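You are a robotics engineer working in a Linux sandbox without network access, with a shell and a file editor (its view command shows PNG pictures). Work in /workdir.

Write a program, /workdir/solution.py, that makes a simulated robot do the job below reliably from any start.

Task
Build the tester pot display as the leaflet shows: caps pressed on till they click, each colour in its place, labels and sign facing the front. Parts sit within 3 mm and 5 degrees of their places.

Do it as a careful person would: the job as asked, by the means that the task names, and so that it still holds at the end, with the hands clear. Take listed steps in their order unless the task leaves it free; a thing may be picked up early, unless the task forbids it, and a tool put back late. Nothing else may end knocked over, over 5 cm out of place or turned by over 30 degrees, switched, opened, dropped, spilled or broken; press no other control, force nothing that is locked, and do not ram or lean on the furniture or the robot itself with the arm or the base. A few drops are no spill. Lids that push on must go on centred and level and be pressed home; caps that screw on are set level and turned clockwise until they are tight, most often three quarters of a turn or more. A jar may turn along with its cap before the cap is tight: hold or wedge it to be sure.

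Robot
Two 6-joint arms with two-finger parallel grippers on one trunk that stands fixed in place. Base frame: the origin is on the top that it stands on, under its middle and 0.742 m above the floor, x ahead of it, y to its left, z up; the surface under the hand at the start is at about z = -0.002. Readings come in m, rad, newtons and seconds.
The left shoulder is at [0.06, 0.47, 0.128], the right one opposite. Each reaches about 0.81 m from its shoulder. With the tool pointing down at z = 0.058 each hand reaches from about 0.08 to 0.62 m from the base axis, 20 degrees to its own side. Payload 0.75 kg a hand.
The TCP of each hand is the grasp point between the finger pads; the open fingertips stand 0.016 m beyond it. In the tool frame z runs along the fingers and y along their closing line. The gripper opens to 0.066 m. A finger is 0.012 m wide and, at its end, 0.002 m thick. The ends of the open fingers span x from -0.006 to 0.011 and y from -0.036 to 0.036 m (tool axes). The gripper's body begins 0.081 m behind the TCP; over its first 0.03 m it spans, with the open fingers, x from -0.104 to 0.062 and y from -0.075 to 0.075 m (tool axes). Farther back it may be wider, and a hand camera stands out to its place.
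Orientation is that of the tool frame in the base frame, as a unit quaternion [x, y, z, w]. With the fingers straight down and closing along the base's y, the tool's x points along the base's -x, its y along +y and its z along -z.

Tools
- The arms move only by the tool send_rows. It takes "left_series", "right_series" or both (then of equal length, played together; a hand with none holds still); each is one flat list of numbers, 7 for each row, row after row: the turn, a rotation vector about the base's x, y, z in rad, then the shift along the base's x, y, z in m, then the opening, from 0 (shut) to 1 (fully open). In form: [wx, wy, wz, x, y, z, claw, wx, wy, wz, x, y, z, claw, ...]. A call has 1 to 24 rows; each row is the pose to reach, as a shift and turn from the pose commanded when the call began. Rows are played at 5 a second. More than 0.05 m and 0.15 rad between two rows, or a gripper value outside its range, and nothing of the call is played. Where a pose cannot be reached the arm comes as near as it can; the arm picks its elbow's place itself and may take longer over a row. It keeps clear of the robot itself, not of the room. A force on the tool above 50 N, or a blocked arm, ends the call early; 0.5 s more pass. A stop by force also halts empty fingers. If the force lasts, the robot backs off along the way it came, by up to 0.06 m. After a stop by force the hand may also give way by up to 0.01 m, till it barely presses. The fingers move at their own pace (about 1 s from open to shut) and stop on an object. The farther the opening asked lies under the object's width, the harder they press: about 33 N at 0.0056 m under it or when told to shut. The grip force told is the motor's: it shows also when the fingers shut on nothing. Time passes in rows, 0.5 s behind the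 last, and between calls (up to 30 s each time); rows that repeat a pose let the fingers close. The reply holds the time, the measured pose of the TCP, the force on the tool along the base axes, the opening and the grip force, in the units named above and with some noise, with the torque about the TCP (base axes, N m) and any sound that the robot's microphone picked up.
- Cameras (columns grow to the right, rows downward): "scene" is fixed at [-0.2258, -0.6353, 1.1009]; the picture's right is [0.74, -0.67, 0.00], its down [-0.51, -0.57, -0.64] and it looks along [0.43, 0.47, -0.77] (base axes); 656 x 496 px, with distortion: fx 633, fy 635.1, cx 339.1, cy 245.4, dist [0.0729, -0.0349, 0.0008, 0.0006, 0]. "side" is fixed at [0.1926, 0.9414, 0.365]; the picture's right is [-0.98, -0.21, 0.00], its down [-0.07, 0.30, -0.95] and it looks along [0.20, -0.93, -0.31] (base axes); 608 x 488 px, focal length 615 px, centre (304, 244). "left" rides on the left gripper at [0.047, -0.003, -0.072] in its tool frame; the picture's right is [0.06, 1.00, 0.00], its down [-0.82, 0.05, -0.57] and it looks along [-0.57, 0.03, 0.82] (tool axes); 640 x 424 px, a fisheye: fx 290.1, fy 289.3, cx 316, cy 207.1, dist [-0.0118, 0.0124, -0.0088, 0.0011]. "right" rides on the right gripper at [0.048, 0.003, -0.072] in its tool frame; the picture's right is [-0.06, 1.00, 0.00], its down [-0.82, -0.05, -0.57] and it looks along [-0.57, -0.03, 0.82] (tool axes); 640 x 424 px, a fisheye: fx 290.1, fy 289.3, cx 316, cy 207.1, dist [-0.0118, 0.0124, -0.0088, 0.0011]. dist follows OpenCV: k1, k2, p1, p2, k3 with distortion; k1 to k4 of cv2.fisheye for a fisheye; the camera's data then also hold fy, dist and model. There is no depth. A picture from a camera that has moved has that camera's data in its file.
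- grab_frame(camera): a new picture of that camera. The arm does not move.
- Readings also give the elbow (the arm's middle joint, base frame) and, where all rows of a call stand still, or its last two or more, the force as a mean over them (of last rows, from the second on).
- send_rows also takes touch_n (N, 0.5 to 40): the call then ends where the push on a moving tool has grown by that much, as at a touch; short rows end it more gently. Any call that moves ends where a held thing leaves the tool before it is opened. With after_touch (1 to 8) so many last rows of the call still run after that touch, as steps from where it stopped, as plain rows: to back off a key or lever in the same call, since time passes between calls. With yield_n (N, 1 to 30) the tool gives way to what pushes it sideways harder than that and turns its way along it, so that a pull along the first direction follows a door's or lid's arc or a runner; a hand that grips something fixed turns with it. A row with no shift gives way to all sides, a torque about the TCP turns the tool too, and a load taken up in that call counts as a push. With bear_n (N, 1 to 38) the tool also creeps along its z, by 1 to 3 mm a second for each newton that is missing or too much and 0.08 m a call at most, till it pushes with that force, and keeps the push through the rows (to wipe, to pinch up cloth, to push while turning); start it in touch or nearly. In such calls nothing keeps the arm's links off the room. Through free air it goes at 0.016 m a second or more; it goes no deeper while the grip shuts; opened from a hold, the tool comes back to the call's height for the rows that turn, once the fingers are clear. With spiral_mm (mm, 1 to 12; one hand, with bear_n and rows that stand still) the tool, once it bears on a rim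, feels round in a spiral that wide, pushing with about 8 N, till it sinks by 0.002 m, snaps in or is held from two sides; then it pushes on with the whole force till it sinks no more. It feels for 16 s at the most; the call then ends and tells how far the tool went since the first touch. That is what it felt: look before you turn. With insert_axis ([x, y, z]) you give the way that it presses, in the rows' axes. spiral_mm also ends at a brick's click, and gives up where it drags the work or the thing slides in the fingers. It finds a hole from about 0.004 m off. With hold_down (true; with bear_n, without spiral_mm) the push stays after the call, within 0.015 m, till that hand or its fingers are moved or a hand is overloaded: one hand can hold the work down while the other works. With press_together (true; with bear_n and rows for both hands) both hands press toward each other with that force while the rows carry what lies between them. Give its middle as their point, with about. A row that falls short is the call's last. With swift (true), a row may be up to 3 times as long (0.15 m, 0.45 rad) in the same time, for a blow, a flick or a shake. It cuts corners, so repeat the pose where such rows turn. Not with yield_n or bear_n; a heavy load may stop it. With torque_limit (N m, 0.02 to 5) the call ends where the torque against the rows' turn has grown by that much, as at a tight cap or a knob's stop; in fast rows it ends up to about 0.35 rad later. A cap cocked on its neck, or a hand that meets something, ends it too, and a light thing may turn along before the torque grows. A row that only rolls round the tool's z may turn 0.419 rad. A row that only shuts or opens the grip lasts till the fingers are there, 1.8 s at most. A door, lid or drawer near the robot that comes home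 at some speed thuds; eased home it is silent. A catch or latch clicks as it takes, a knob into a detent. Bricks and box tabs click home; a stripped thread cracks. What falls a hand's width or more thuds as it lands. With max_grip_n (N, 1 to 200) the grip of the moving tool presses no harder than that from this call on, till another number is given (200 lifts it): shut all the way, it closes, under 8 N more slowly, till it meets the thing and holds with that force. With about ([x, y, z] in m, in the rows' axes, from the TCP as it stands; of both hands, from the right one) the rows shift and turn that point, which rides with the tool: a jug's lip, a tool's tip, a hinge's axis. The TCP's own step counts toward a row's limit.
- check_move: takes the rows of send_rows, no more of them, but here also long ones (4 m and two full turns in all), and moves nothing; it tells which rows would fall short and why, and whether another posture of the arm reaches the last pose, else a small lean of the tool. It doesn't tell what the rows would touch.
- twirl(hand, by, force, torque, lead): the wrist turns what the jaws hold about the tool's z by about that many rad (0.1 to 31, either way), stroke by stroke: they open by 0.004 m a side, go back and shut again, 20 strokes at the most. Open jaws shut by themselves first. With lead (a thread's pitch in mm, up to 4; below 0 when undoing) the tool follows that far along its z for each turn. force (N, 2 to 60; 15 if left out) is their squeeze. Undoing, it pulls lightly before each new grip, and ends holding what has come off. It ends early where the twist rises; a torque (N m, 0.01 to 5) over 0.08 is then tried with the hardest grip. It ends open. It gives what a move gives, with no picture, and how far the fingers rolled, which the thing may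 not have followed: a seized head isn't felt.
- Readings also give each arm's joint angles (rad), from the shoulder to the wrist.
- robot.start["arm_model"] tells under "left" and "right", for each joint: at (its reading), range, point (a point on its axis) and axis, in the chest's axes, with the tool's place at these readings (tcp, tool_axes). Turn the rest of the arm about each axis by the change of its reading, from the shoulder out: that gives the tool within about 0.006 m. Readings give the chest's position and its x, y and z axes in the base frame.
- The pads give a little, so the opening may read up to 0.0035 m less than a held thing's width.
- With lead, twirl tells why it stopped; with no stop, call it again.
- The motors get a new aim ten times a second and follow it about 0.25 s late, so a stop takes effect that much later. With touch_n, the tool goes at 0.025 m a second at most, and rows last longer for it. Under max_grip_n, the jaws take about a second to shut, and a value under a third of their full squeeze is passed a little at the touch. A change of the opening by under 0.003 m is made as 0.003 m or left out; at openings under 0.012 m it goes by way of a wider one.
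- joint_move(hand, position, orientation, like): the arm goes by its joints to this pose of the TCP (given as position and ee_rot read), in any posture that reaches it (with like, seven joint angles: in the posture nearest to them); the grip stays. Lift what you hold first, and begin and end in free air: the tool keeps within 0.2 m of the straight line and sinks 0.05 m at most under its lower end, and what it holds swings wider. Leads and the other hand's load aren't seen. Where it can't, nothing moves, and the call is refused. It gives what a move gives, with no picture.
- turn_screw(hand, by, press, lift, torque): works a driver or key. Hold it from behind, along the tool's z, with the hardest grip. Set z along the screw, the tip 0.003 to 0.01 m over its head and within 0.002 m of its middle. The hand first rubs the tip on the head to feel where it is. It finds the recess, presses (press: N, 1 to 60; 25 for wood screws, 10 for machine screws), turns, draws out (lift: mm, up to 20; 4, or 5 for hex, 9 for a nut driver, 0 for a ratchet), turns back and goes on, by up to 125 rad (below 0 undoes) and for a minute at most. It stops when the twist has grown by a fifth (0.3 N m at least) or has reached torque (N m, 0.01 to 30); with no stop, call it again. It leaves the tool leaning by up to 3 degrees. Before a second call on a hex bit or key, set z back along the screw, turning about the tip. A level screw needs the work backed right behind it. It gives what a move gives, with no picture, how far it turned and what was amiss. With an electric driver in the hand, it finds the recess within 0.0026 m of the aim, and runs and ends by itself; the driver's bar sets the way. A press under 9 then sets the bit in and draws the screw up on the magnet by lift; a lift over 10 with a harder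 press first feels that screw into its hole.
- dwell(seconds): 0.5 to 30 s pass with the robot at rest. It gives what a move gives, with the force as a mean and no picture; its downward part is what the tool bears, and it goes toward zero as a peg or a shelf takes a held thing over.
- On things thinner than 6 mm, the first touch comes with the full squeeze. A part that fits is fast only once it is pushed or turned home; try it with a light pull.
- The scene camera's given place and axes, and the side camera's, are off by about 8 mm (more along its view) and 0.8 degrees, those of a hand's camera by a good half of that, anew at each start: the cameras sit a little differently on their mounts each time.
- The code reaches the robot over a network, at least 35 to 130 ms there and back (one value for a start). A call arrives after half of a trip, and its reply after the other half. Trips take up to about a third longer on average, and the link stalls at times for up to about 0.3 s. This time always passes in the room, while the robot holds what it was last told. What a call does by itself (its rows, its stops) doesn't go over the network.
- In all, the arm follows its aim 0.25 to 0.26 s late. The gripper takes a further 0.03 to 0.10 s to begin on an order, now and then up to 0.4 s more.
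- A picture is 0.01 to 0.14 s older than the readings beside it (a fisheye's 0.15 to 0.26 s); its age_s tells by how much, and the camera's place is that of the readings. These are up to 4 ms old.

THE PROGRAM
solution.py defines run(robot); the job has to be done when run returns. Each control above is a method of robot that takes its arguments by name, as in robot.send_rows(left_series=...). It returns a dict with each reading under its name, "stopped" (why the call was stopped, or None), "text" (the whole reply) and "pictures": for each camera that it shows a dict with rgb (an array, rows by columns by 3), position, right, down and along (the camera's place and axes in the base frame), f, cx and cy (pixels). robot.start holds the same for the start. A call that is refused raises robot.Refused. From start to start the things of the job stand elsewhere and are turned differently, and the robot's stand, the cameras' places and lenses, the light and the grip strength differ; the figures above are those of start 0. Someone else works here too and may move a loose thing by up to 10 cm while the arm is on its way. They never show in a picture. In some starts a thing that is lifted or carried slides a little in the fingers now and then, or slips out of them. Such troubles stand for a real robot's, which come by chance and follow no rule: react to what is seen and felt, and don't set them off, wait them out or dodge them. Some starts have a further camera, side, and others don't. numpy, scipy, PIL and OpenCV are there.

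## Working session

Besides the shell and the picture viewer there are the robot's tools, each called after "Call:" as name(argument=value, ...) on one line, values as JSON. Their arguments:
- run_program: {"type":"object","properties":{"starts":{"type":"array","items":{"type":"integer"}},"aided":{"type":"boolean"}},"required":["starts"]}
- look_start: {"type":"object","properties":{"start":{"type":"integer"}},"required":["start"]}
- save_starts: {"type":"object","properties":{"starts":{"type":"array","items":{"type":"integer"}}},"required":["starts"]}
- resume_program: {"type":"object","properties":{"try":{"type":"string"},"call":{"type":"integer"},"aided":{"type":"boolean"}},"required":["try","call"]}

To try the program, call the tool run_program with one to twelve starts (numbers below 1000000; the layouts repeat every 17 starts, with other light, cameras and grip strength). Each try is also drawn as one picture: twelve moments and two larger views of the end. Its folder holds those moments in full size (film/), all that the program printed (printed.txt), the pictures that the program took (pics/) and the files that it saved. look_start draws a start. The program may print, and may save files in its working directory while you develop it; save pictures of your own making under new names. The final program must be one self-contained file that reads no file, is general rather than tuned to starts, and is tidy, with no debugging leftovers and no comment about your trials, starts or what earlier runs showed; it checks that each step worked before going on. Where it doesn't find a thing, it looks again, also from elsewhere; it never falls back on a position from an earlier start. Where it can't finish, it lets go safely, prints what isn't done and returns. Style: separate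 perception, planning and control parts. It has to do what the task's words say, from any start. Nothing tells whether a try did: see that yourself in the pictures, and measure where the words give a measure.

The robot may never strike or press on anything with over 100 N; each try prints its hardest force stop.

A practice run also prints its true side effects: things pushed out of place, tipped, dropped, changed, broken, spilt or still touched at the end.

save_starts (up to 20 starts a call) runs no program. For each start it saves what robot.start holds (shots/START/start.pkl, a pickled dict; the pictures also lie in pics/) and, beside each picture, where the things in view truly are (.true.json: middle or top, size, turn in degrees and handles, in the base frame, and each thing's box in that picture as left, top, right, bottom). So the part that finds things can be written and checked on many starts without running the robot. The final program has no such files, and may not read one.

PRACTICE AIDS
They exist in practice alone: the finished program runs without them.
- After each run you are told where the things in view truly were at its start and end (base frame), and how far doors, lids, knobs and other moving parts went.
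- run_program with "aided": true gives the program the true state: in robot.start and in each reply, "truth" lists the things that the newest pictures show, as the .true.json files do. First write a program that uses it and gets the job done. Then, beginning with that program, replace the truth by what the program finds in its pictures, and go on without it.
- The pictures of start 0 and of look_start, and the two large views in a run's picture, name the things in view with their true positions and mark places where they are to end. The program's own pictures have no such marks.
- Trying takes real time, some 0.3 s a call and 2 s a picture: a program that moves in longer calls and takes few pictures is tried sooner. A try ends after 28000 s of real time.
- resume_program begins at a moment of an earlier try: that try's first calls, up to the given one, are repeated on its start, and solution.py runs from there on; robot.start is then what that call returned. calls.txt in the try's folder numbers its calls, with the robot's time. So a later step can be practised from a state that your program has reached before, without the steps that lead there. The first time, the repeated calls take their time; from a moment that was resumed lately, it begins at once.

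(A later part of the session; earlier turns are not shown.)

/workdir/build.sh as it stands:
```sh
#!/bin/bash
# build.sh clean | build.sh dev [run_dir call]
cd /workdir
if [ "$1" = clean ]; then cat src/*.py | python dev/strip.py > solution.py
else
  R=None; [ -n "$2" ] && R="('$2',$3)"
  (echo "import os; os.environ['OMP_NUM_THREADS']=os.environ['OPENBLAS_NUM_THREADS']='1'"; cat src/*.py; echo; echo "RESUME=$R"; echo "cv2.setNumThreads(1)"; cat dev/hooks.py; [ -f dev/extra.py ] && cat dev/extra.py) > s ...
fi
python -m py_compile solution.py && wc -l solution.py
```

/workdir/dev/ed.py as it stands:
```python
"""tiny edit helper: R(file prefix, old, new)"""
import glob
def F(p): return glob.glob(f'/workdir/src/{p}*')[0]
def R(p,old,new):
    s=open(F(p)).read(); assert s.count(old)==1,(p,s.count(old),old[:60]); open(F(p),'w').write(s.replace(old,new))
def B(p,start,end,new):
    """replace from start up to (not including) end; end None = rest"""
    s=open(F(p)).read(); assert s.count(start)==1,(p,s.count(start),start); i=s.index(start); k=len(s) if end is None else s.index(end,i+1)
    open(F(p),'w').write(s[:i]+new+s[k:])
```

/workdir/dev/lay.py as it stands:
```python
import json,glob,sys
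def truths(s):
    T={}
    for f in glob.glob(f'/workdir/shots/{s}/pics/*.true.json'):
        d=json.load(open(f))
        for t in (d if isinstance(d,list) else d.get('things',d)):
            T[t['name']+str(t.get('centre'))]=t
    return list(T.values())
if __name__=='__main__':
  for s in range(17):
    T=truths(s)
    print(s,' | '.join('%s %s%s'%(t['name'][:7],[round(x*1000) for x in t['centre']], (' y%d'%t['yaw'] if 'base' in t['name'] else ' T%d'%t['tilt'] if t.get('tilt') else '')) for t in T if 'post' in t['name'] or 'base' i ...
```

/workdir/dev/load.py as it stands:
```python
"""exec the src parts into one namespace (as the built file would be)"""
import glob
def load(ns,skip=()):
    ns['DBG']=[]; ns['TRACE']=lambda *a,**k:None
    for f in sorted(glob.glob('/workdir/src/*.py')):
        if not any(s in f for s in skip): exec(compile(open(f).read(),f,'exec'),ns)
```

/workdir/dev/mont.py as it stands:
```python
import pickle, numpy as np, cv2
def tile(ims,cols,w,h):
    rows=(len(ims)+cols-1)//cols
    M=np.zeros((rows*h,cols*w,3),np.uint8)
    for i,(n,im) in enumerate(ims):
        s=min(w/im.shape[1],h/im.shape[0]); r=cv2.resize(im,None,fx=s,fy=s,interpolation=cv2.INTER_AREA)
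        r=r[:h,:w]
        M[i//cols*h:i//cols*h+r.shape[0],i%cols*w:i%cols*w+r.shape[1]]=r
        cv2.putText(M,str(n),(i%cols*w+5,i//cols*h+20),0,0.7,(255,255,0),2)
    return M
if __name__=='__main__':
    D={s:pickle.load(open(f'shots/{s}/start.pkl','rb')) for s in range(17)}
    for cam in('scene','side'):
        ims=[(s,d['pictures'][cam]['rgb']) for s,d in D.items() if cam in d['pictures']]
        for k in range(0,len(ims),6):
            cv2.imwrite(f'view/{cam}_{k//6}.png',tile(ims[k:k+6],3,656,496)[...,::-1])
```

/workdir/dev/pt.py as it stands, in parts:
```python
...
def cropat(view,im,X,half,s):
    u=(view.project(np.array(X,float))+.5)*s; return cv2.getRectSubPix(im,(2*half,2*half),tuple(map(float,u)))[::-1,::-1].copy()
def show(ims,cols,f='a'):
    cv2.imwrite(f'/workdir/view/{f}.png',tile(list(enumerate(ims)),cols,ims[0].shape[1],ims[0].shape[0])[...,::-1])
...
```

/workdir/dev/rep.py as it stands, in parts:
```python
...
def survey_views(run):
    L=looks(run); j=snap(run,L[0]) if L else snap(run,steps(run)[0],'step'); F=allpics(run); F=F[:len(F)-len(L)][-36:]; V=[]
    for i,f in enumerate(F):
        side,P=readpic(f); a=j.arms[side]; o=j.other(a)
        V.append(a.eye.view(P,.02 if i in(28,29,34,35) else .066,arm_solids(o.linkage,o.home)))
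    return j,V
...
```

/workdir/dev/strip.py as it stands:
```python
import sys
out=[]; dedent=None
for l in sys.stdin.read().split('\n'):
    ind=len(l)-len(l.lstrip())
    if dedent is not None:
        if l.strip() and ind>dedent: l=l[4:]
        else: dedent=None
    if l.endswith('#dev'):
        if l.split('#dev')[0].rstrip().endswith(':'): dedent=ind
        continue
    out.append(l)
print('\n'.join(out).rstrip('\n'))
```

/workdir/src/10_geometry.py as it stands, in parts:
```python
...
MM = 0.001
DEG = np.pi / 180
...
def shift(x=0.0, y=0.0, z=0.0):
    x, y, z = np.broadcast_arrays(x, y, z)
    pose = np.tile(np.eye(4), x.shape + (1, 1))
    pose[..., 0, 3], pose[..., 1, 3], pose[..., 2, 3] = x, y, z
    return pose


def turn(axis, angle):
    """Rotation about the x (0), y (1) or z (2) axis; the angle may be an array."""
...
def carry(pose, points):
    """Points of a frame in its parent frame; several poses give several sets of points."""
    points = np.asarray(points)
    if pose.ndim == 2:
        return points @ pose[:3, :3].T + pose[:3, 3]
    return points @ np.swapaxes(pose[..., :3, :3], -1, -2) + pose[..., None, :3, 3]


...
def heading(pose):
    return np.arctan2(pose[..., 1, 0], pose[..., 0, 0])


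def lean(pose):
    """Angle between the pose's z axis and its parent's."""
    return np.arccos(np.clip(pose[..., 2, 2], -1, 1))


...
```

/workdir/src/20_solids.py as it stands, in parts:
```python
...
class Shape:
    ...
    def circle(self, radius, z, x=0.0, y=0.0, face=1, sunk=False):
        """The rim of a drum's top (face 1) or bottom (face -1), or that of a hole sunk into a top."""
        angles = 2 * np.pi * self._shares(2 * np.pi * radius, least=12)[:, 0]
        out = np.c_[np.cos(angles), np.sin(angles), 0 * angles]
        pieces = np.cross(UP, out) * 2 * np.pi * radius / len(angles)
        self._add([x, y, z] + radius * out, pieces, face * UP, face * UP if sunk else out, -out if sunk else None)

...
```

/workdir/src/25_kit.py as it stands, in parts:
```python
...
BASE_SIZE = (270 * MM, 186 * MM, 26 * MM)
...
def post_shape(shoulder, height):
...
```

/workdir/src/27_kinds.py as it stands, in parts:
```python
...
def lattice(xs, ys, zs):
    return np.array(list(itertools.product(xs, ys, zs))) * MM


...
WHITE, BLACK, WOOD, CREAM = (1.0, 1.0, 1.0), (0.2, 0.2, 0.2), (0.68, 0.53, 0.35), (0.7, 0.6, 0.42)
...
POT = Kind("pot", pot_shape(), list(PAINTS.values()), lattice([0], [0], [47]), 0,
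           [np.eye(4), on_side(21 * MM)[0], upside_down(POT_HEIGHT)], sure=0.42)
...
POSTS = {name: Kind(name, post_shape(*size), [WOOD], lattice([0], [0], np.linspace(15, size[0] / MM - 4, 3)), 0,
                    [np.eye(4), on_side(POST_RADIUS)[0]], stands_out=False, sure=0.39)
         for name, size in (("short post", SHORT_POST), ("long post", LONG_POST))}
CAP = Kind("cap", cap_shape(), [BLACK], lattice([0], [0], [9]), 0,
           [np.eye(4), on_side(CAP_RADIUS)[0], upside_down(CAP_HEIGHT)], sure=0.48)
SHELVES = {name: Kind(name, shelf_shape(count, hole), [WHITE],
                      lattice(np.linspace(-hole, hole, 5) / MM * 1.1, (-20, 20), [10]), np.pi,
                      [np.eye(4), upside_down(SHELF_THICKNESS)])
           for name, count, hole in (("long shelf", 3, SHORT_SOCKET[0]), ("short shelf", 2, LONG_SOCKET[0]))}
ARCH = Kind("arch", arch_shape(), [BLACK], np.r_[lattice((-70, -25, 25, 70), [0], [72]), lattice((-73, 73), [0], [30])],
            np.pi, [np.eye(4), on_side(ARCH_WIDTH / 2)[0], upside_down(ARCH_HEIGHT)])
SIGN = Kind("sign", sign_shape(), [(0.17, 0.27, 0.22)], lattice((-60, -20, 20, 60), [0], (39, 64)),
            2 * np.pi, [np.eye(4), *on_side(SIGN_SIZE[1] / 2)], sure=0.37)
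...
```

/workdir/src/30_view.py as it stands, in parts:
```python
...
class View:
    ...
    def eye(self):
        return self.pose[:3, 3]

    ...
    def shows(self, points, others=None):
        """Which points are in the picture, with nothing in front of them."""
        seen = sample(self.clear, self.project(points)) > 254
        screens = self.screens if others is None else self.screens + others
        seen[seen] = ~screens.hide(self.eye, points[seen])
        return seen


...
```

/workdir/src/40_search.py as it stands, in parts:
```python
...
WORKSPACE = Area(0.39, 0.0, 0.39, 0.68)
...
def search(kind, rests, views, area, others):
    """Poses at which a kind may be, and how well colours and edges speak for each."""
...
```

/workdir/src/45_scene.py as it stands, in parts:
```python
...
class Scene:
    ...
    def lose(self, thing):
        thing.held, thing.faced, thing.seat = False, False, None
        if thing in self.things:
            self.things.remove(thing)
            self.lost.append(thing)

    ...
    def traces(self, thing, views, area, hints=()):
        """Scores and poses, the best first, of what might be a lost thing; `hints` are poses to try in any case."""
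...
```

```bash
cd /workdir && ./build.sh clean && python -c "import solution" && wc -l solution.py && awk 'length>120' solution.py | wc -l && ./build.sh dev && cat dev/det2.py dev/cal1.py | head -70
```

```text
2601 solution.py
2601 solution.py
12
2694 solution.py
from cal1 import *
def stock(s):
    D=pickle.load(open(f'/workdir/data/survey{s}.pkl','rb')); eyes={h:Eye(D['start'],h) for h in('left','right')}
    V=loadviews(D,eyes); t0=time.time()
    for h,e in eyes.items():
        sv=[v for v in V if v.side==h and v.tag=='survey']; e.balance(sv); e.sight_fingers(sv[:5],True)
    for v in V: eyes[v.side].place(v)
    B0=glimpse_base([v for v in V if v.tag=='survey']); B=calibrate_on_base(eyes,V,B0); t1=time.time()
    T=truthpose([t for t in D['start']['truth'] if t['name']=='display base'][0])
    S=Scene(); S.set_base(B); S.take_stock(V); miss=[k.name for k in S.missing()]; t2=time.time()
    if miss: S.take_stock(V,True)
    t3=time.time(); S.map_table(V)
    out=[]
    for t in S.things:
        c=[u for u in D['start']['truth'] if t.name in u['name'] and (t.name!='sign' or 'header' in u['name'])]
        if not c or t.name=='base': continue
        P=[B@invert(T)@truthpose(u) for u in c]; d=[np.linalg.norm(carry(B@invert(T),u['centre'])-t.middle) for u in c]; P=P[np.argmin(d)]
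        if min(d)>.005: out.append('%s off %.0f'%(t.name,min(d)*1000))
        if t.kind is POT: out.append('%.0f'%np.degrees(wrap(heading(t.pose)-heading(P))) if t.faced else '?')
    print(s,'glimpse %.0f %.0f'%(np.linalg.norm((B0-T)[:2,3])*1000,np.degrees(wrap(heading(B0)-heading(T),np.pi))),'base %.0f %.1f'%(np.linalg.norm((B-T)[:2,3])*1000,np.degrees(wrap(heading(B)-heading(T)))),'t %.0f %.0f %.0f %.0f'%(t1-t0,t2-t1,t3-t2,time.time()-t3),miss,[k.name for k in S.missing()],' '.join(out),'unfaced',[t.name for t in S.of(POT) if not t.faced],len(S.clutter.drums),len(S.bare_spots),flush=True)
    pickle.dump(dict(things=[(t.kind.name,t.pose,t.name,t.faced) for t in S.things],table=S.table,fix=S.fixtures.__dict__,clutter=S.clutter.__dict__,bare=S.bare_spots,err={h:e.errors for h,e in eyes.items()}),open(f'/workdir/data/scene{s}.pkl','wb'))
    return D,eyes,V,S
if __name__=='__main__':
    for s in map(int,sys.argv[1:]): stock(s)
from pt import *
import pt
def loadviews(D,eyes):
    V=[]
    for P in D['shots']:
        h=P['h']; o='left' if h=='right' else 'right'
        v=eyes[h].view(P,rd(P,h)[h+'_finger_gap'],arm_solids(Linkage(o),Linkage(o).solve(rtool(rd(P,o),o)))); v.tag=P['tag']; v.truth=P['truth']; v.aim=P.get('aim'); V.append(v)
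    return V
def truthpose(t): return shift(t['centre'][0],t['centre'][1],t['foot_top_z'][0])@turn(2,t['yaw']*DEG)
def calib(s,f=None):
    D=pickle.load(open(f or f'/workdir/data/survey{s}.pkl','rb')); eyes={h:Eye(D['start'],h) for h in('left','right')}
    V=loadviews(D,eyes); FF=[]
    for h,e in eyes.items():
        sv=[v for v in V if v.side==h and v.gap>.06]; e.sight_fingers(sv[:5],True)
        FF+=[(h,e.sight_fingers(sv[::3])),(h,e.sight_fingers([v for v in V if v.side==h and v.gap<.03]))]
    T=truthpose([t for t in D['start']['truth'] if t['name']=='display base'][0]); B=T; sh=base_shape()
    for it in range(3):
        BF=[]
        for v in V:
            eyes[v.side].place(v); p=sh.outline(carry(invert(B),v.eye))[0]
            if v.shows(carry(B,p)).sum()<120 or np.linalg.norm(v.eye-B[:3,3])>.42: continue
            P=B
            if it==0:
                x,y,a=grid((30*MM,3*MM),(30*MM,3*MM),(6*DEG,1.5*DEG)); C=B@shift(x,y)@turn(2,a); P=C[edge_scores(sh,C,[v],3,samples=100).argmax()]
            F=fit_pose(sh,P,[v],freedom(20,20,10,3,3,3) if it<2 else freedom(3,3,3,1,1,1),reaches=(10,6,3,2) if it==0 else (5,3,2))
            if F.support>.45: F.pose=invert(v.pose)@F.pose; BF.append((v,F))
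        B,res=calibrate(eyes,FF,BF,B)
    for v in V: eyes[v.side].place(v)
    return D,eyes,V,FF,BF,B,T,res
if __name__=='__main__':
    pt.GAMMA=float(sys.argv[1]); out={}
    for s in map(int,sys.argv[2:]):
        t0=time.time(); D,eyes,V,FF,BF,B,T,res=calib(s)
        print(s,len(BF),'res med %.1f max %.1f'%(np.median(res),res.max()),'vs truth',mmdeg(to_twist(T@invert(shift(*T[:3,3]))@np.eye(4)))[:0],(B[:3,3]-T[:3,3])*1000,'%.1f'%np.degrees(wrap(heading(B)-heading(T))),'L',np.degrees(eyes['left'].offsets),'R',np.degrees(eyes['right'].offsets),'%.0fs'%(time.time()-t0))
        for v in V: v.rgb_=None
        out[s]=dict(err={h:e.errors for h,e in eyes.items()},stated={h:e.stated_mount for h,e in eyes.items()},B=B,T=T,FF=[(h,f.pose,f.information) for h,f in FF],BF=[(v.side,v.read_joints,f.pose,f.information,v.aim) for v,f in BF])
        pickle.dump(out[s],open(f'/workdir/data/cal{s}.pkl','wb'))
def ready(s,f=None):
    c=pickle.load(open(f'/workdir/data/cal{s}.pkl','rb')); D=pickle.load(open(f or f'/workdir/data/survey{s}.pkl','rb'))
    eyes={h:Eye(D['start'],h) for h in('left','right')}
    for h in eyes: eyes[h].errors=c['err'][h]
    return D,eyes,loadviews(D,eyes),c['B'],c['T']
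def thing(D,name,B,T,k=0): return B@invert(T)@truthpose([t for t in D['start']['truth'] if name in t['name']][k])
def mosaic(V,z,step=.002,x=(0,.8),y=(-.75,.75)):
    X,Y=np.meshgrid(np.arange(x[1],x[0],-step),np.arange(y[1],y[0],-step),indexing='ij'); P=np.dstack([X,Y,0*X+z]).astype(np.float32); S=[]
    for v in V:
```

```bash
cd /workdir/dev && cat > cov.py <<'E'
from rep import *
from lay import truths
j,V=survey_views('033_start4')
def cover(views,maxd=.36):
    X,Y=np.meshgrid(np.arange(.8,-.05,-.005),np.arange(.75,-.75,-.005),indexing='ij'); P=np.dstack([X,Y,0*X+.03]).reshape(-1,3)
    n=sum(v.shows(P)&(np.linalg.norm(P-v.eye,axis=1)<maxd) for v in views).reshape(X.shape)
    im=cv2.applyColorMap(np.uint8(np.clip(n*40,0,255)),cv2.COLORMAP_VIRIDIS)[...,::-1]; im=cv2.resize(im,None,fx=4,fy=4,interpolation=0).copy()
    for s in range(17):
        for t in truths(s):
            x,y=t['centre'][:2]; c=(255,0,0) if 'short post' in t['name'] else (255,255,255) if 'shelf' in t['name'] else (255,0,255) if 'pot' in t['name'] else (0,0,0)
            cv2.circle(im,(int((.75-y)/.005*4),int((.8-x)/.005*4)),4,c,-1)
    return im
if __name__=='__main__':
    show([cover(V)],1)
    print(set(t['name'] for s in range(17) for t in truths(s)))
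E
python cov.py; cat pt.py | head -40
```

```text
{'sign arch', 'red tester pot', 'teal tester pot', 'purple tester pot', 'short shelf', 'yellow tester pot', 'display base', 'orange tester pot', 'header sign', 'long shelf', 'green tester pot', 'long post', 'blue tester pot', 'short post'}
"""dev helpers for perception"""
import sys,pickle,time; sys.path.insert(0,'/workdir/dev')
from load import load; load(globals())
from scipy.spatial import cKDTree
from mont import tile
np.set_printoptions(linewidth=200,suppress=True,precision=2)
def campose(P):
    u,_,vt=np.linalg.svd(np.array([P['right'],P['down'],P['along']],float).T); return make_pose(u@vt,P['position'])
def rtool(r,h): return make_pose(Rotation.from_quat(r[h+'_ee_rot']).as_matrix(),r[h+'_position'])
def rd(P,h): return P['r'][h] if h in P['r'] else P['r']
def draw(view,shape,pose,others=None,im=None,s=2,col=(255,0,0),gamma=.7):
    if im is None: im=cv2.resize((255*(view.rgb/255.)**gamma).astype(np.uint8),None,fx=s,fy=s,interpolation=cv2.INTER_CUBIC)
    p,t,_=shape.outline(carry(invert(pose),view.eye)); ok=view.shows(carry(pose,p),others)
    for a,b in zip(view.project(carry(pose,(p-.2*t)[ok])),view.project(carry(pose,(p+.2*t)[ok]))):
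        cv2.line(im,tuple(np.int32(((a+.5)*s-.5)*16)),tuple(np.int32(((b+.5)*s-.5)*16)),col,1,cv2.LINE_AA,4)
    return im
def cropat(view,im,X,half,s):
    u=(view.project(np.array(X,float))+.5)*s; return cv2.getRectSubPix(im,(2*half,2*half),tuple(map(float,u)))[::-1,::-1].copy()
def show(ims,cols,f='a'):
    cv2.imwrite(f'/workdir/view/{f}.png',tile(list(enumerate(ims)),cols,ims[0].shape[1],ims[0].shape[0])[...,::-1])
def bundle(make,par,items,poses,leeway,reaches=(6,4,3,2,2,2),wob=freedom(.4,.4,.4,.1,.1,.1),psig=2e-3,fixed=()):
    """items: (pose index, view[,extra args for make]); adjusts shape parameters, poses and per-view wobble"""
    keys=[k for k in par if k not in fixed]; n=len(keys); par=dict(par); p0=dict(par); poses=list(poses); W=np.zeros((len(items),6)); T=np.zeros((len(poses),6))
    N=n+6*len(poses)+6*len(items)
    for reach in reaches:
        rows=[]
        for j,(i,v,*a) in enumerate(items):
            sh=make(par,*a); P=poses[i]@from_twist(T[i]+W[j]); e=EdgeEvidence(sh,P,v,None,reach)
            if len(e.weights)<4: continue
            eye=carry(invert(P),v.eye); pts,pcs,_=sh.outline(eye); ok=v.shows(carry(P,pts)); pts=pts[ok]; pcs=unit(pcs[ok])
            J=np.zeros((len(pts),N))
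            for c,k in enumerate(keys):
                q=make({**par,k:par[k]+5e-5},*a).outline(eye)[0]; d,ix=cKDTree(q).query(pts); D=q[ix]-pts; D-=pcs*(D*pcs).sum(1,keepdims=True)
                J[:,c]=np.where(np.linalg.norm(D,axis=1)<1.6e-4,(D*e.jacobian[:,:3]).sum(1)/5e-5,0)
            J[:,n+6*i:n+6*i+6]=e.jacobian; o=n+6*len(poses)+6*j; J[:,o:o+6]=e.jacobian; rows.append((e,J))
        sig=np.r_[np.full(n,psig),np.tile(leeway,len(poses)),np.tile(wob,len(items))]; cur=np.r_[[par[k]-p0[k] for k in keys],T.ravel(),W.ravel()]
        x=np.zeros(N)
        for sp in np.geomspace(reach,max(.4*reach,1.),5):
            H=np.diag(1/sig**2); b=-(cur+x)/sig**2; res=[]
            for e,J in rows:
```

View /workdir/view/a.png

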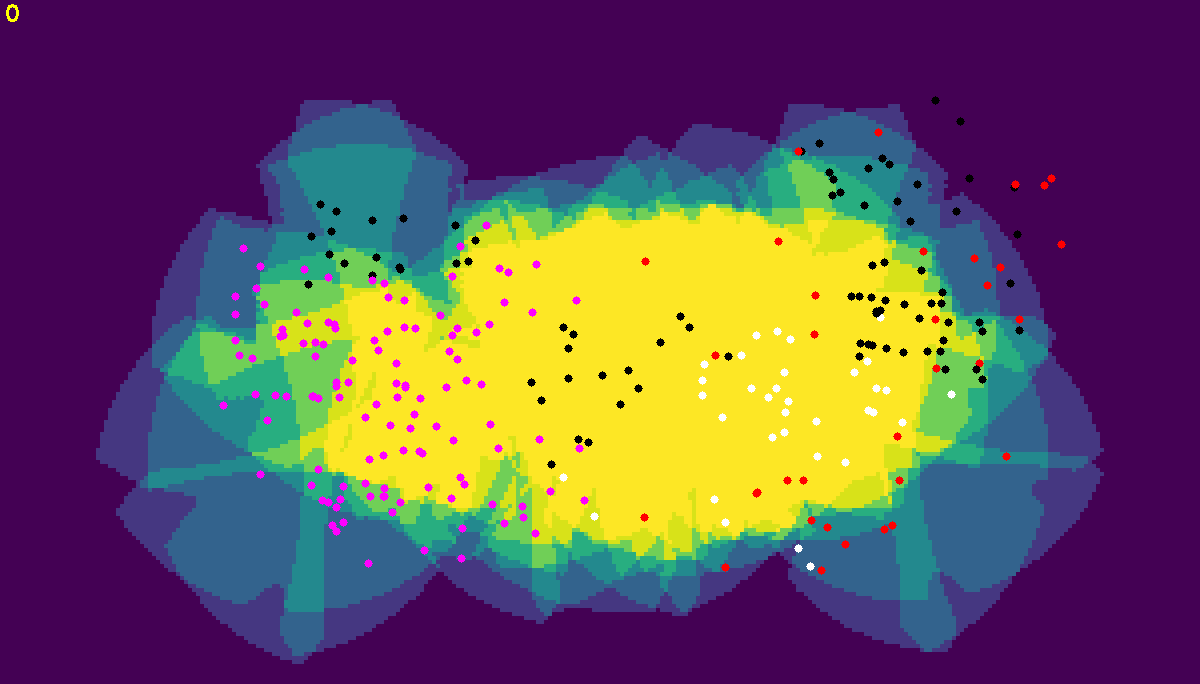

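```bash
cd /workdir/dev && python - <<'E'
from pt import *
for s in range(17):
    S=pickle.load(open(f'/workdir/data/scene{s}.pkl','rb'))
    L=[p for k,p,n,f in S['things'] if k=='leaflet']
    C=[p for k,p,n,f in S['things'] if k=='cap']
    print(s,[(np.round(p[:2,3]*1000),round(heading(p)/DEG)) for p in L],[np.round(p[:2,3]*1000) for p in C],[np.round(p[:2,3]*1000) for k,p,n,f in S['things'] if k=='cup'])
E
sed -n 1,179p ../src/42_calibration.py
```

```text
0 [(array([584.,  69.]), -97)] [array([ 509., -160.]), array([ 556., -199.])] [array([ 310., -420.]), array([ 385., -470.]), array([ 295., -504.])]
1 [(array([546.,  17.]), -89)] [array([ 443., -121.]), array([ 464., -304.])] [array([ 349., -482.]), array([ 346., -566.]), array([ 430., -521.])]
2 [(array([ 543., -126.]), -98)] [array([ 388., -376.]), array([ 271., -304.])] [array([ 274., -592.]), array([ 348., -642.]), array([ 258., -675.])]
3 [(array([567., -18.]), -86)] [array([ 472., -303.]), array([ 516., -365.])] [array([ 399., -527.]), array([ 481., -561.]), array([ 400., -612.])]
4 [(array([ 580., -106.]), -82)] [array([ 493., -425.]), array([ 581., -433.])] [array([ 447., -626.]), array([ 532., -655.])]
5 [(array([553.,  16.]), -86)] [array([ 424., -350.]), array([ 461., -312.])] [array([ 465., -554.]), array([ 383., -520.]), array([ 384., -604.])]
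6 [(array([558.,  59.]), -92)] [array([ 486., -167.]), array([ 465., -280.])] [array([ 340., -431.]), array([ 419., -474.]), array([ 332., -516.])]
7 [(array([545.,  81.]), -86)] [array([ 520., -142.]), array([ 459., -240.])] [array([ 376., -428.]), array([ 459., -464.]), array([ 377., -514.])]
8 [(array([557., -19.]), -96)] [array([ 430., -228.]), array([ 406., -275.])] [array([ 304., -491.]), array([ 380., -540.]), array([ 291., -576.])]
9 [(array([572., -59.]), -94)] [array([ 505., -213.]), array([ 461., -295.])] [array([ 331., -538.]), array([ 408., -585.]), array([ 320., -623.])]
10 [(array([577.,  46.]), -96)] [array([ 515., -116.]), array([ 496., -291.])] [array([ 323., -456.]), array([ 399., -503.]), array([ 311., -541.])]
11 [(array([ 571., -123.]), -94)] [array([ 419., -279.]), array([ 508., -361.])] [array([ 331., -603.]), array([ 407., -649.]), array([ 319., -688.])]
12 [(array([553., -40.]), -87)] [array([ 465., -220.]), array([ 493., -287.])] [array([ 363., -554.]), array([ 445., -590.]), array([ 362., -639.])]
13 [(array([530., -54.]), -90)] [array([ 406., -247.]), array([ 458., -238.])] [array([ 325., -549.]), array([ 404., -589.]), array([ 320., -634.])]
14 [(array([ 565., -127.]), -84)] [array([ 521., -291.]), array([ 501., -447.])] [array([ 500., -674.]), array([ 416., -642.])]
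15 [(array([561.,  29.]), -92)] [array([ 425., -260.]), array([ 521., -139.])] [array([ 340., -459.]), array([ 418., -502.]), array([ 331., -544.])]
16 [(array([552.,  38.]), -91)] [array([ 440., -142.]), array([ 512., -212.])] [array([ 342., -455.]), array([ 422., -496.]), array([ 336., -540.])]


# ======================================================================================
# Perception: calibration of the arms and their cameras
# ======================================================================================

def pose_of(picture):
    axes = np.array([picture["right"], picture["down"], picture["along"]], float).T
    left, _, right = np.linalg.svd(axes)
    return make_pose(left @ right, picture["position"])


def tool_reading(reading, side):
    return make_pose(Rotation.from_quat(reading[side + "_ee_rot"]).as_matrix(), reading[side + "_position"])


class Eye:
    """A hand camera, with the errors of its arm: joint readings (6), camera mount (6), stand (5)."""

    STEADY = freedom(0.25, 0.1, 0.5, 0.1, 0.1, 0.2)
    LIKELY_ERRORS = np.r_[np.array([1, 1, 1, 2.5, 2.5, 2.5]) * DEG, freedom(4, 4, 7, 0.5, 0.5, 0.5),
                          freedom(4, 4, 2, 0.5, 0.5, 0)[:5]]

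    def __init__(self, start, side):
        self.side, self.stated_linkage = side, Linkage(side)
        picture = start["pictures"][side]
        self.lens = Lens(picture)
        self.stated_mount, self.mounts_read = invert(tool_reading(start, side)) @ pose_of(picture), 1
        self.errors = np.zeros(17)
        self.disc = np.uint8(self.lens.rays[..., 2] > np.cos(Lens.FIELD)) * 255
        self.masks = {}
        self.white = np.full(3, 220, np.float32)

    @property
    def offsets(self):
        return self.errors[:6]

    @property
    def mount(self):
        return self.stated_mount @ from_twist(self.errors[6:12])

    @property
    def linkage(self):
        return Linkage(self.side, self.errors[12:])

    def clear_of_fingers(self, gap):
        key = (round(gap / MM), *np.round(self.errors[6:9] / MM))
        if key not in self.masks:
            self.masks = dict(list(self.masks.items())[-12:])
            self.masks[key] = self.disc.copy()
            for hull in finger_hulls(gap):
                self.masks[key][self.lens.covered(carry(invert(self.mount), hull), 0.014)] = 0
        return self.masks[key]

    def read_mount(self, picture, joints):
        """Average the camera's stated place on the hand over all pictures; each reading is rounded."""
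        self.mounts_read += 1
        change = to_twist(invert(self.stated_linkage.tool(joints) @ self.stated_mount) @ pose_of(picture))
        self.stated_mount = self.stated_mount @ from_twist(change / self.mounts_read)

    def view(self, picture, gap, screens):
        joints = self.stated_linkage.solve(pose_of(picture) @ invert(self.stated_mount))
        screens = screens + arm_solids(self.linkage, joints, with_hand=False)
        return self.place(View(self.side, self.lens, np.asarray(picture["rgb"]), joints, gap, screens=screens))

    def place(self, view):
        """Give a view the camera pose that follows from the errors known so far."""
        view.tool = self.linkage.tool(view.read_joints + self.offsets)
        view.pose = view.tool @ self.mount
        view.clear, view.white = self.clear_of_fingers(view.gap), self.white
        return view

    def balance(self, views):
        """Take the lightest of the nearly colourless pixels for white."""
        pixels = np.concatenate([view.rgb[::4, ::4][view.clear[::4, ::4] > 0] for view in views])
        pixels = pixels[(pixels.max(1) < 250) & (pixels.min(1) > 0.75 * pixels.max(1))]
        self.white = np.median(pixels[pixels.min(1) >= np.percentile(pixels.min(1), 85)], 0).astype(np.float32)

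    def sight_fingers(self, views, search=False):
        """Fit the fingers' edges in pictures of one opening; gives their pose in the camera's frame."""
        mount, shape, pose = self.mount, finger_shape(views[0].gap), np.eye(4)
        close_ups = [View(self.side, self.lens, view.rgb, None, view.gap, mount, clear=self.disc) for view in views]
        if search:
            trials = shift(*grid((12 * MM, 2 * MM), (12 * MM, 2 * MM), (22 * MM, 2 * MM)))
            pose = trials[edge_scores(shape, trials, close_ups, blur=5, samples=60).argmax()]
        fit = fit_pose(shape, pose, close_ups, freedom(6, 6, 10, 0.6, 0.6, 0.6), reaches=(14, 8, 4, 2),
                       expected=np.eye(4), frame=mount, wobble=self.STEADY * np.sqrt(len(views)))
        if search:
            self.errors[6:12] = to_twist(invert(self.stated_mount) @ invert(fit.pose) @ mount)
        fit.pose = invert(mount) @ fit.pose
        return fit


def whitening(information):
    values, vectors = np.linalg.eigh(information)
    return np.sqrt(np.maximum(values, 0))[:, None] * vectors.T


def calibrate(eyes, finger_fits, base_fits, base):
    """Find the errors of both arms, and the base's pose, that explain what the cameras saw.

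    finger_fits holds (side, fit) and base_fits (view, fit), each fit in its camera's frame.
    """
    sightings = finger_fits + [(view.side, fit) for view, fit in base_fits]
    weights = np.array([whitening(fit.information) for _, fit in sightings])
    seen = invert(np.array([fit.pose for _, fit in sightings]))
    sides = np.array([side for side, _ in sightings])
    joints = np.array([view.read_joints for view, _ in base_fits])
    count = len(finger_fits)

    def residuals(values):
        expected = np.zeros_like(seen)
        for eye, errors in zip(eyes.values(), values[4:].reshape(2, -1)):
            eye.errors = errors.copy()
            in_tool = invert(eye.linkage.tool(joints + eye.offsets)) @ base @ shift(*values[:3]) @ turn(2, values[3])
            mine = sides == eye.side
            expected[mine] = invert(eye.mount) @ np.r_[np.tile(np.eye(4), (count, 1, 1)), in_tool][mine]
        miss = seen @ expected
        miss = np.einsum("nij,nj->ni", weights, np.c_[miss[:, :3, 3], Rotation.from_matrix(miss[:, :3, :3]).as_rotvec()])
        miss /= (1 + (miss ** 2).sum(1, keepdims=True) / 16) ** 0.3
        return np.r_[miss.ravel(), values[4:] / np.tile(Eye.LIKELY_ERRORS, 2)]

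    guess = np.concatenate([np.zeros(4)] + [eye.errors for eye in eyes.values()])
    values = least_squares(residuals, guess, x_scale=0.01, max_nfev=15).x
    residuals(values)
    return base @ shift(*values[:3]) @ turn(2, values[3])


def glimpse_base(views):
    """The base's rough pose, from pictures whose cameras are not calibrated yet; None if it is not seen."""
    spots, size = WORKSPACE.spots(5 * MM)
    agreement = colour_agreement(np.c_[spots, np.full(len(spots), 20 * MM)], views, BASE.colours).reshape(size)
    agreement = cv2.blur(agreement, (5, 5))
    patches = cv2.connectedComponents(np.uint8(agreement > 0.55 * agreement.max()))[1].ravel()
    patch = spots[patches == np.bincount(patches[patches > 0], minlength=1).argmax()]
    if not 0.5 < len(patch) * (5 * MM) ** 2 / (BASE_SIZE[0] * BASE_SIZE[1]) < 2:
        return None
    _, (length, width), angle = cv2.minAreaRect(np.float32(patch / MM))
    return shift(*patch.mean(0), -4 * MM) @ turn(2, (angle + 90 * (length < width)) * DEG)


def sight_base(base, view, wide):
    """Fit the base in one picture. A wide search tries it both ways round."""
    if wide:
        x, y, yaw = grid((48 * MM, 4 * MM), (48 * MM, 4 * MM), (12 * DEG, 2 * DEG))
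        trials = base @ shift(x, y) @ turn(2, yaw)
        hues = colour_agreement(carry(trials, BASE.probes).reshape(-1, 3), [view], BASE.colours).reshape(len(x), -1)
        base = trials[(edge_scores(BASE.shape, trials, [view], 4, samples=80) * hues.mean(1)).argmax()]
        fits = [fit_pose(BASE.shape, base @ turn(2, half), [view], freedom(20, 20, 10, 3, 3, 3), reaches=(10, 6, 3, 2))
                for half in (0, np.pi)]
        return max(fits, key=lambda fit: fit.support)
    return fit_pose(BASE.shape, base, [view], freedom(10, 10, 6, 2, 2, 2), reaches=(6, 3, 2))


def calibrate_on_base(eyes, views, base):
    """Calibrate both arms on their own fingers and on the base; gives the base's pose."""
    finger_fits = []
    for side, eye in eyes.items():
        for opened in (True, False):
            group = [view for view in views if view.side == side and (view.gap > 50 * MM) == opened]
            finger_fits.append((side, eye.sight_fingers(group[::len(group) // 6 + 1])))
    for stage in range(4):
        fits = []
        for view in views:
            eyes[view.side].place(view)
            outline = carry(base, BASE.shape.outline(carry(invert(base), view.eye))[0])
            if view.shows(outline).sum() >= 120 and np.linalg.norm(view.eye - base[:3, 3]) < 0.42:
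                fits.append((view, sight_base(base, view, wide=stage < 2)))
        fits = [(view, fit) for view, fit in fits if fit.support > 0.55]
        if sum(fit.support * np.cos(heading(fit.pose) - heading(base)) for _, fit in fits) < 0:
            base = base @ turn(2, np.pi)
        fits = [(view, replace(fit, pose=invert(view.pose) @ fit.pose)) for view, fit in fits
                if np.cos(heading(fit.pose) - heading(base)) > 0]
        if min(sum(view.side == side for view, _ in fits) for side in eyes) < 1 + stage:
            raise Setback("the base is not seen well enough to calibrate on it")
        base = calibrate(eyes, finger_fits, fits, base)
    for view in views:
        eyes[view.side].place(view)
    return base
```

```bash
cd /workdir/dev && cat > s12.py <<'E'
from rep import *
j,V=survey_views('033_start12'); S=j.scene
X=np.array([.254,-.372,.016])
if __name__=='__main__':
    W=[v for v in V if v.shows(X[None])[0]]; W.sort(key=lambda v:np.linalg.norm(v.eye-X))
    print([round(np.linalg.norm(v.eye-X),2) for v in W], S.table)
    show([cropat(v,cv2.resize(v.rgb,None,fx=2,fy=2),X,200,2) for v in W[:6]],3)
E
python s12.py; grep -n "STEP\|SETBACK" ../runs/033_start12/trace.txt | head -40
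```

```text
[np.float64(0.27), np.float64(0.27), np.float64(0.27), np.float64(0.27), np.float64(0.34), np.float64(0.35), np.float64(0.4), np.float64(0.41), np.float64(0.45), np.float64(0.55), np.float64(0.58), np.float64(0.8), np.float64(0.8), np.float64(0.84)] -0.005184542101845271
256:774 1376s STEP red left 0.1   tilt 10
300:807 1418s STEP orange left 0.4   tilt 20
344:840 1460s STEP yellow right 0.2   tilt 20
391:875 1506s STEP green left 1.7   tilt 42
462:928 1593s STEP orange right 0.0   tilt 0
971:1506 2590s STEP short post right 0.1   tilt 0
1021:1542 2636s STEP short post right 4.2 stage  tilt 70
1033:1553 2653s SETBACK the short post is not where it was
1501:2103 3632s SETBACK the short post was not found
1852:2516 4346s STEP short post right 5.2 stage  tilt 70
1956:2593 4437s SETBACK the right arm was stopped: stopped (right hand): the force on the tool passed its limit at 50 N (the readings are from after the stop); the commanded pose is now the measured one
1983:2614 4463s STEP short post right 6.1 stage air tilt 90
2191:2761 4632s SETBACK the short post does not go into its place
2255:2807 4680s STEP short post right 0.1   tilt 10
2264:2815 4698s SETBACK the short post is not where it was
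```

View /workdir/view/a.png

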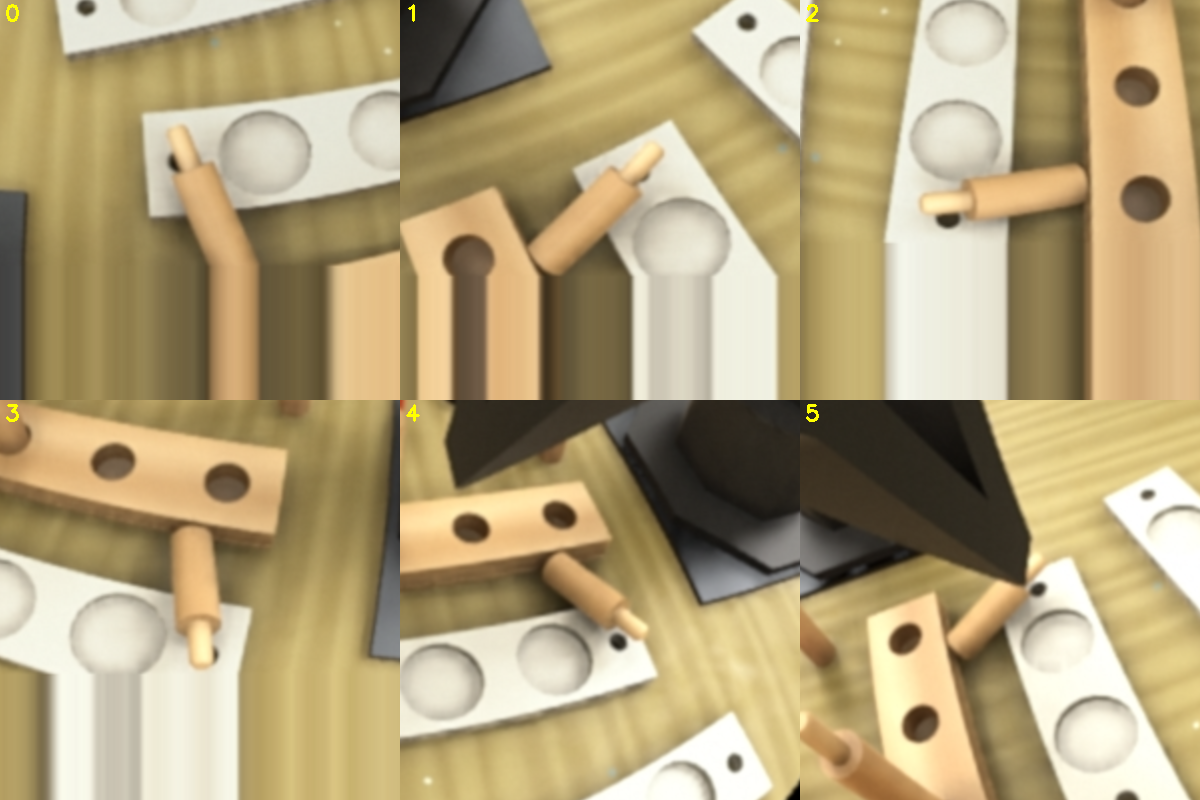

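```bash
cd /workdir/dev && cp -r ../src ../backup/src_ctx7 && python - <<'E'
from ed import *
R('27','''WHITE, BLACK, WOOD, CREAM = (1.0, 1.0, 1.0), (0.2, 0.2, 0.2), (0.68, 0.53, 0.35), (0.7, 0.6, 0.42)
''','''WHITE, BLACK, CREAM = (1.0, 1.0, 1.0), (0.2, 0.2, 0.2), (0.7, 0.6, 0.42)
WOOD, LIT_WOOD = (0.68, 0.53, 0.35), (0.88, 0.72, 0.53)
''')
R('27','post_shape(*size), [WOOD], lattice([0], [0], np.linspace(15, size[0] / MM - 4, 3)), 0,\n                    [np.eye(4)','post_shape(*size), [WOOD, LIT_WOOD], lattice([0], [0], np.linspace(15, size[0] / MM - 4, 3)),\n                    0, [np.eye(4)')
R('27','''        self.reach = np.linalg.norm(self.skin - self.middle, axis=1).max()
''','''        self.reach = np.linalg.norm(self.skin - self.middle, axis=1).max()

    def sprawls(self):
        """Its poses once it has fallen: flat on the table or on other things, or with one end propped up."""
        poses = [shift(z=level) @ rest for rest in self.rests for level in (0, 12 * MM, BASE_SIZE[2])]
        for rest in self.rests:
            spans = np.ptp(carry(rest, self.skin), axis=0)
            if spans[:2].max() > 2 * spans[2]:
                rises = np.array([-44, -22, 22, 44] if self.period == 0 else [22, 44]) * MM
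                for tilted in turn(1 - spans.argmax(), np.arcsin(rises / spans.max())) @ rest:
                    poses.append(shift(z=-carry(tilted, self.skin)[:, 2].min()) @ tilted)
        return poses
''')
R('45','''        if any_way:
            rests = [shift(z=self.table + level) @ rest for rest in kind.rests for level in (0, 12 * MM, BASE_SIZE[2])]
        else:
            rests = [shift(z=self.table + self.RAISED.get(kind, 0)) @ kind.rests[0]]
        poses, scores = search(kind, rests, views, area, others)
''','''        rests = kind.sprawls() if any_way else [shift(z=self.RAISED.get(kind, 0)) @ kind.rests[0]]
        poses, scores = search(kind, shift(z=self.table) @ rests, views, area, others)
''')
E
cat > t1.py <<'E'
from s12 import *
import rep
for k in [POT,CAP,ARCH,SIGN,*POSTS.values(),*SHELVES.values()]: print(k.name,len(k.sprawls()))
print([ (t.name) for t in S.lost],[(t.name,t.middle) for t in S.things if 'post' in t.name])
th=[t for t in S.things+S.lost if t.name=='short post' and (t.pose is None or not t.upright)][0]; S.lose(th)
t0=time.time(); F=S.traces(th,V,WORKSPACE); print(time.time()-t0)
for s,p in F: print('%.2f'%s,carry(p,th.kind.middle)*1000,'%.0f'%(lean(p)/DEG))
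E
python t1.py
```

```text
pot 9
cap 9
arch 15
sign 15
short post 10
long post 10
long shelf 10
short shelf 10
[] [('long post', array([ 0.38, -0.43,  0.07])), ('long post', array([ 0.44, -0.43,  0.07])), ('short post', array([ 0.23, -0.51,  0.03])), ('short post', array([ 0.59, -0.41,  0.01]))]Traceback (most recent call last):
  File "/workdir/dev/t1.py", line 6, in <module>
    t0=time.time(); F=S.traces(th,V,WORKSPACE); print(time.time()-t0)
                      ~~~~~~~~^^^^^^^^^^^^^^^^
  File "/workdir/src/45_scene.py", line 222, in traces
    TRACE("  traces", thing.name, *["%.2f %s %.0f" % (s, _fmt(p[:3, 3] / MM), lean(p) / DEG) for s, p in sorted(found, key=lambda e: -e[0])[:3]])  #dev
                                                         ^^^^
NameError: name '_fmt' is not defined
```

```bash
cd /workdir/dev && cat load.py; sed -i 's/^exec(open(.\/workdir\/dev\/hooks.py.).read()); TRACE=lambda \*a,\*\*k:None/&\nimport pt as _pt; _pt._fmt=_fmt/' rep.py && python t1.py | tail -22
```

```text
"""exec the src parts into one namespace (as the built file would be)"""
import glob
def load(ns,skip=()):
    ns['DBG']=[]; ns['TRACE']=lambda *a,**k:None
    for f in sorted(glob.glob('/workdir/src/*.py')):
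        if not any(s in f for s in skip): exec(compile(open(f).read(),f,'exec'),ns)
pot 9
cap 9
arch 15
sign 15
short post 10
long post 10
long shelf 10
short shelf 10
[] [('long post', array([ 0.38, -0.43,  0.07])), ('long post', array([ 0.44, -0.43,  0.07])), ('short post', array([ 0.23, -0.51,  0.03])), ('short post', array([ 0.59, -0.41,  0.01]))]
44.00738072395325
0.65 [ 262.55 -390.74    9.88] 110
0.63 [ 256.59 -373.56   16.22] 71
0.46 [249.18 385.33   5.62] 83
0.38 [ 574.59 -338.04   19.09] 91
0.38 [247.81 387.5   -0.3 ] 93
0.34 [ 256.7  -373.59   16.36] 96
0.33 [ 574.3  -339.89   20.06] 90
0.20 [ 394.84 -537.11   30.55] 0
0.18 [ 457.28 -466.82   33.37] 0
0.11 [ 475.58 -573.94   30.92] 0
0.09 [ 389.25 -473.19   31.5 ] 0
```

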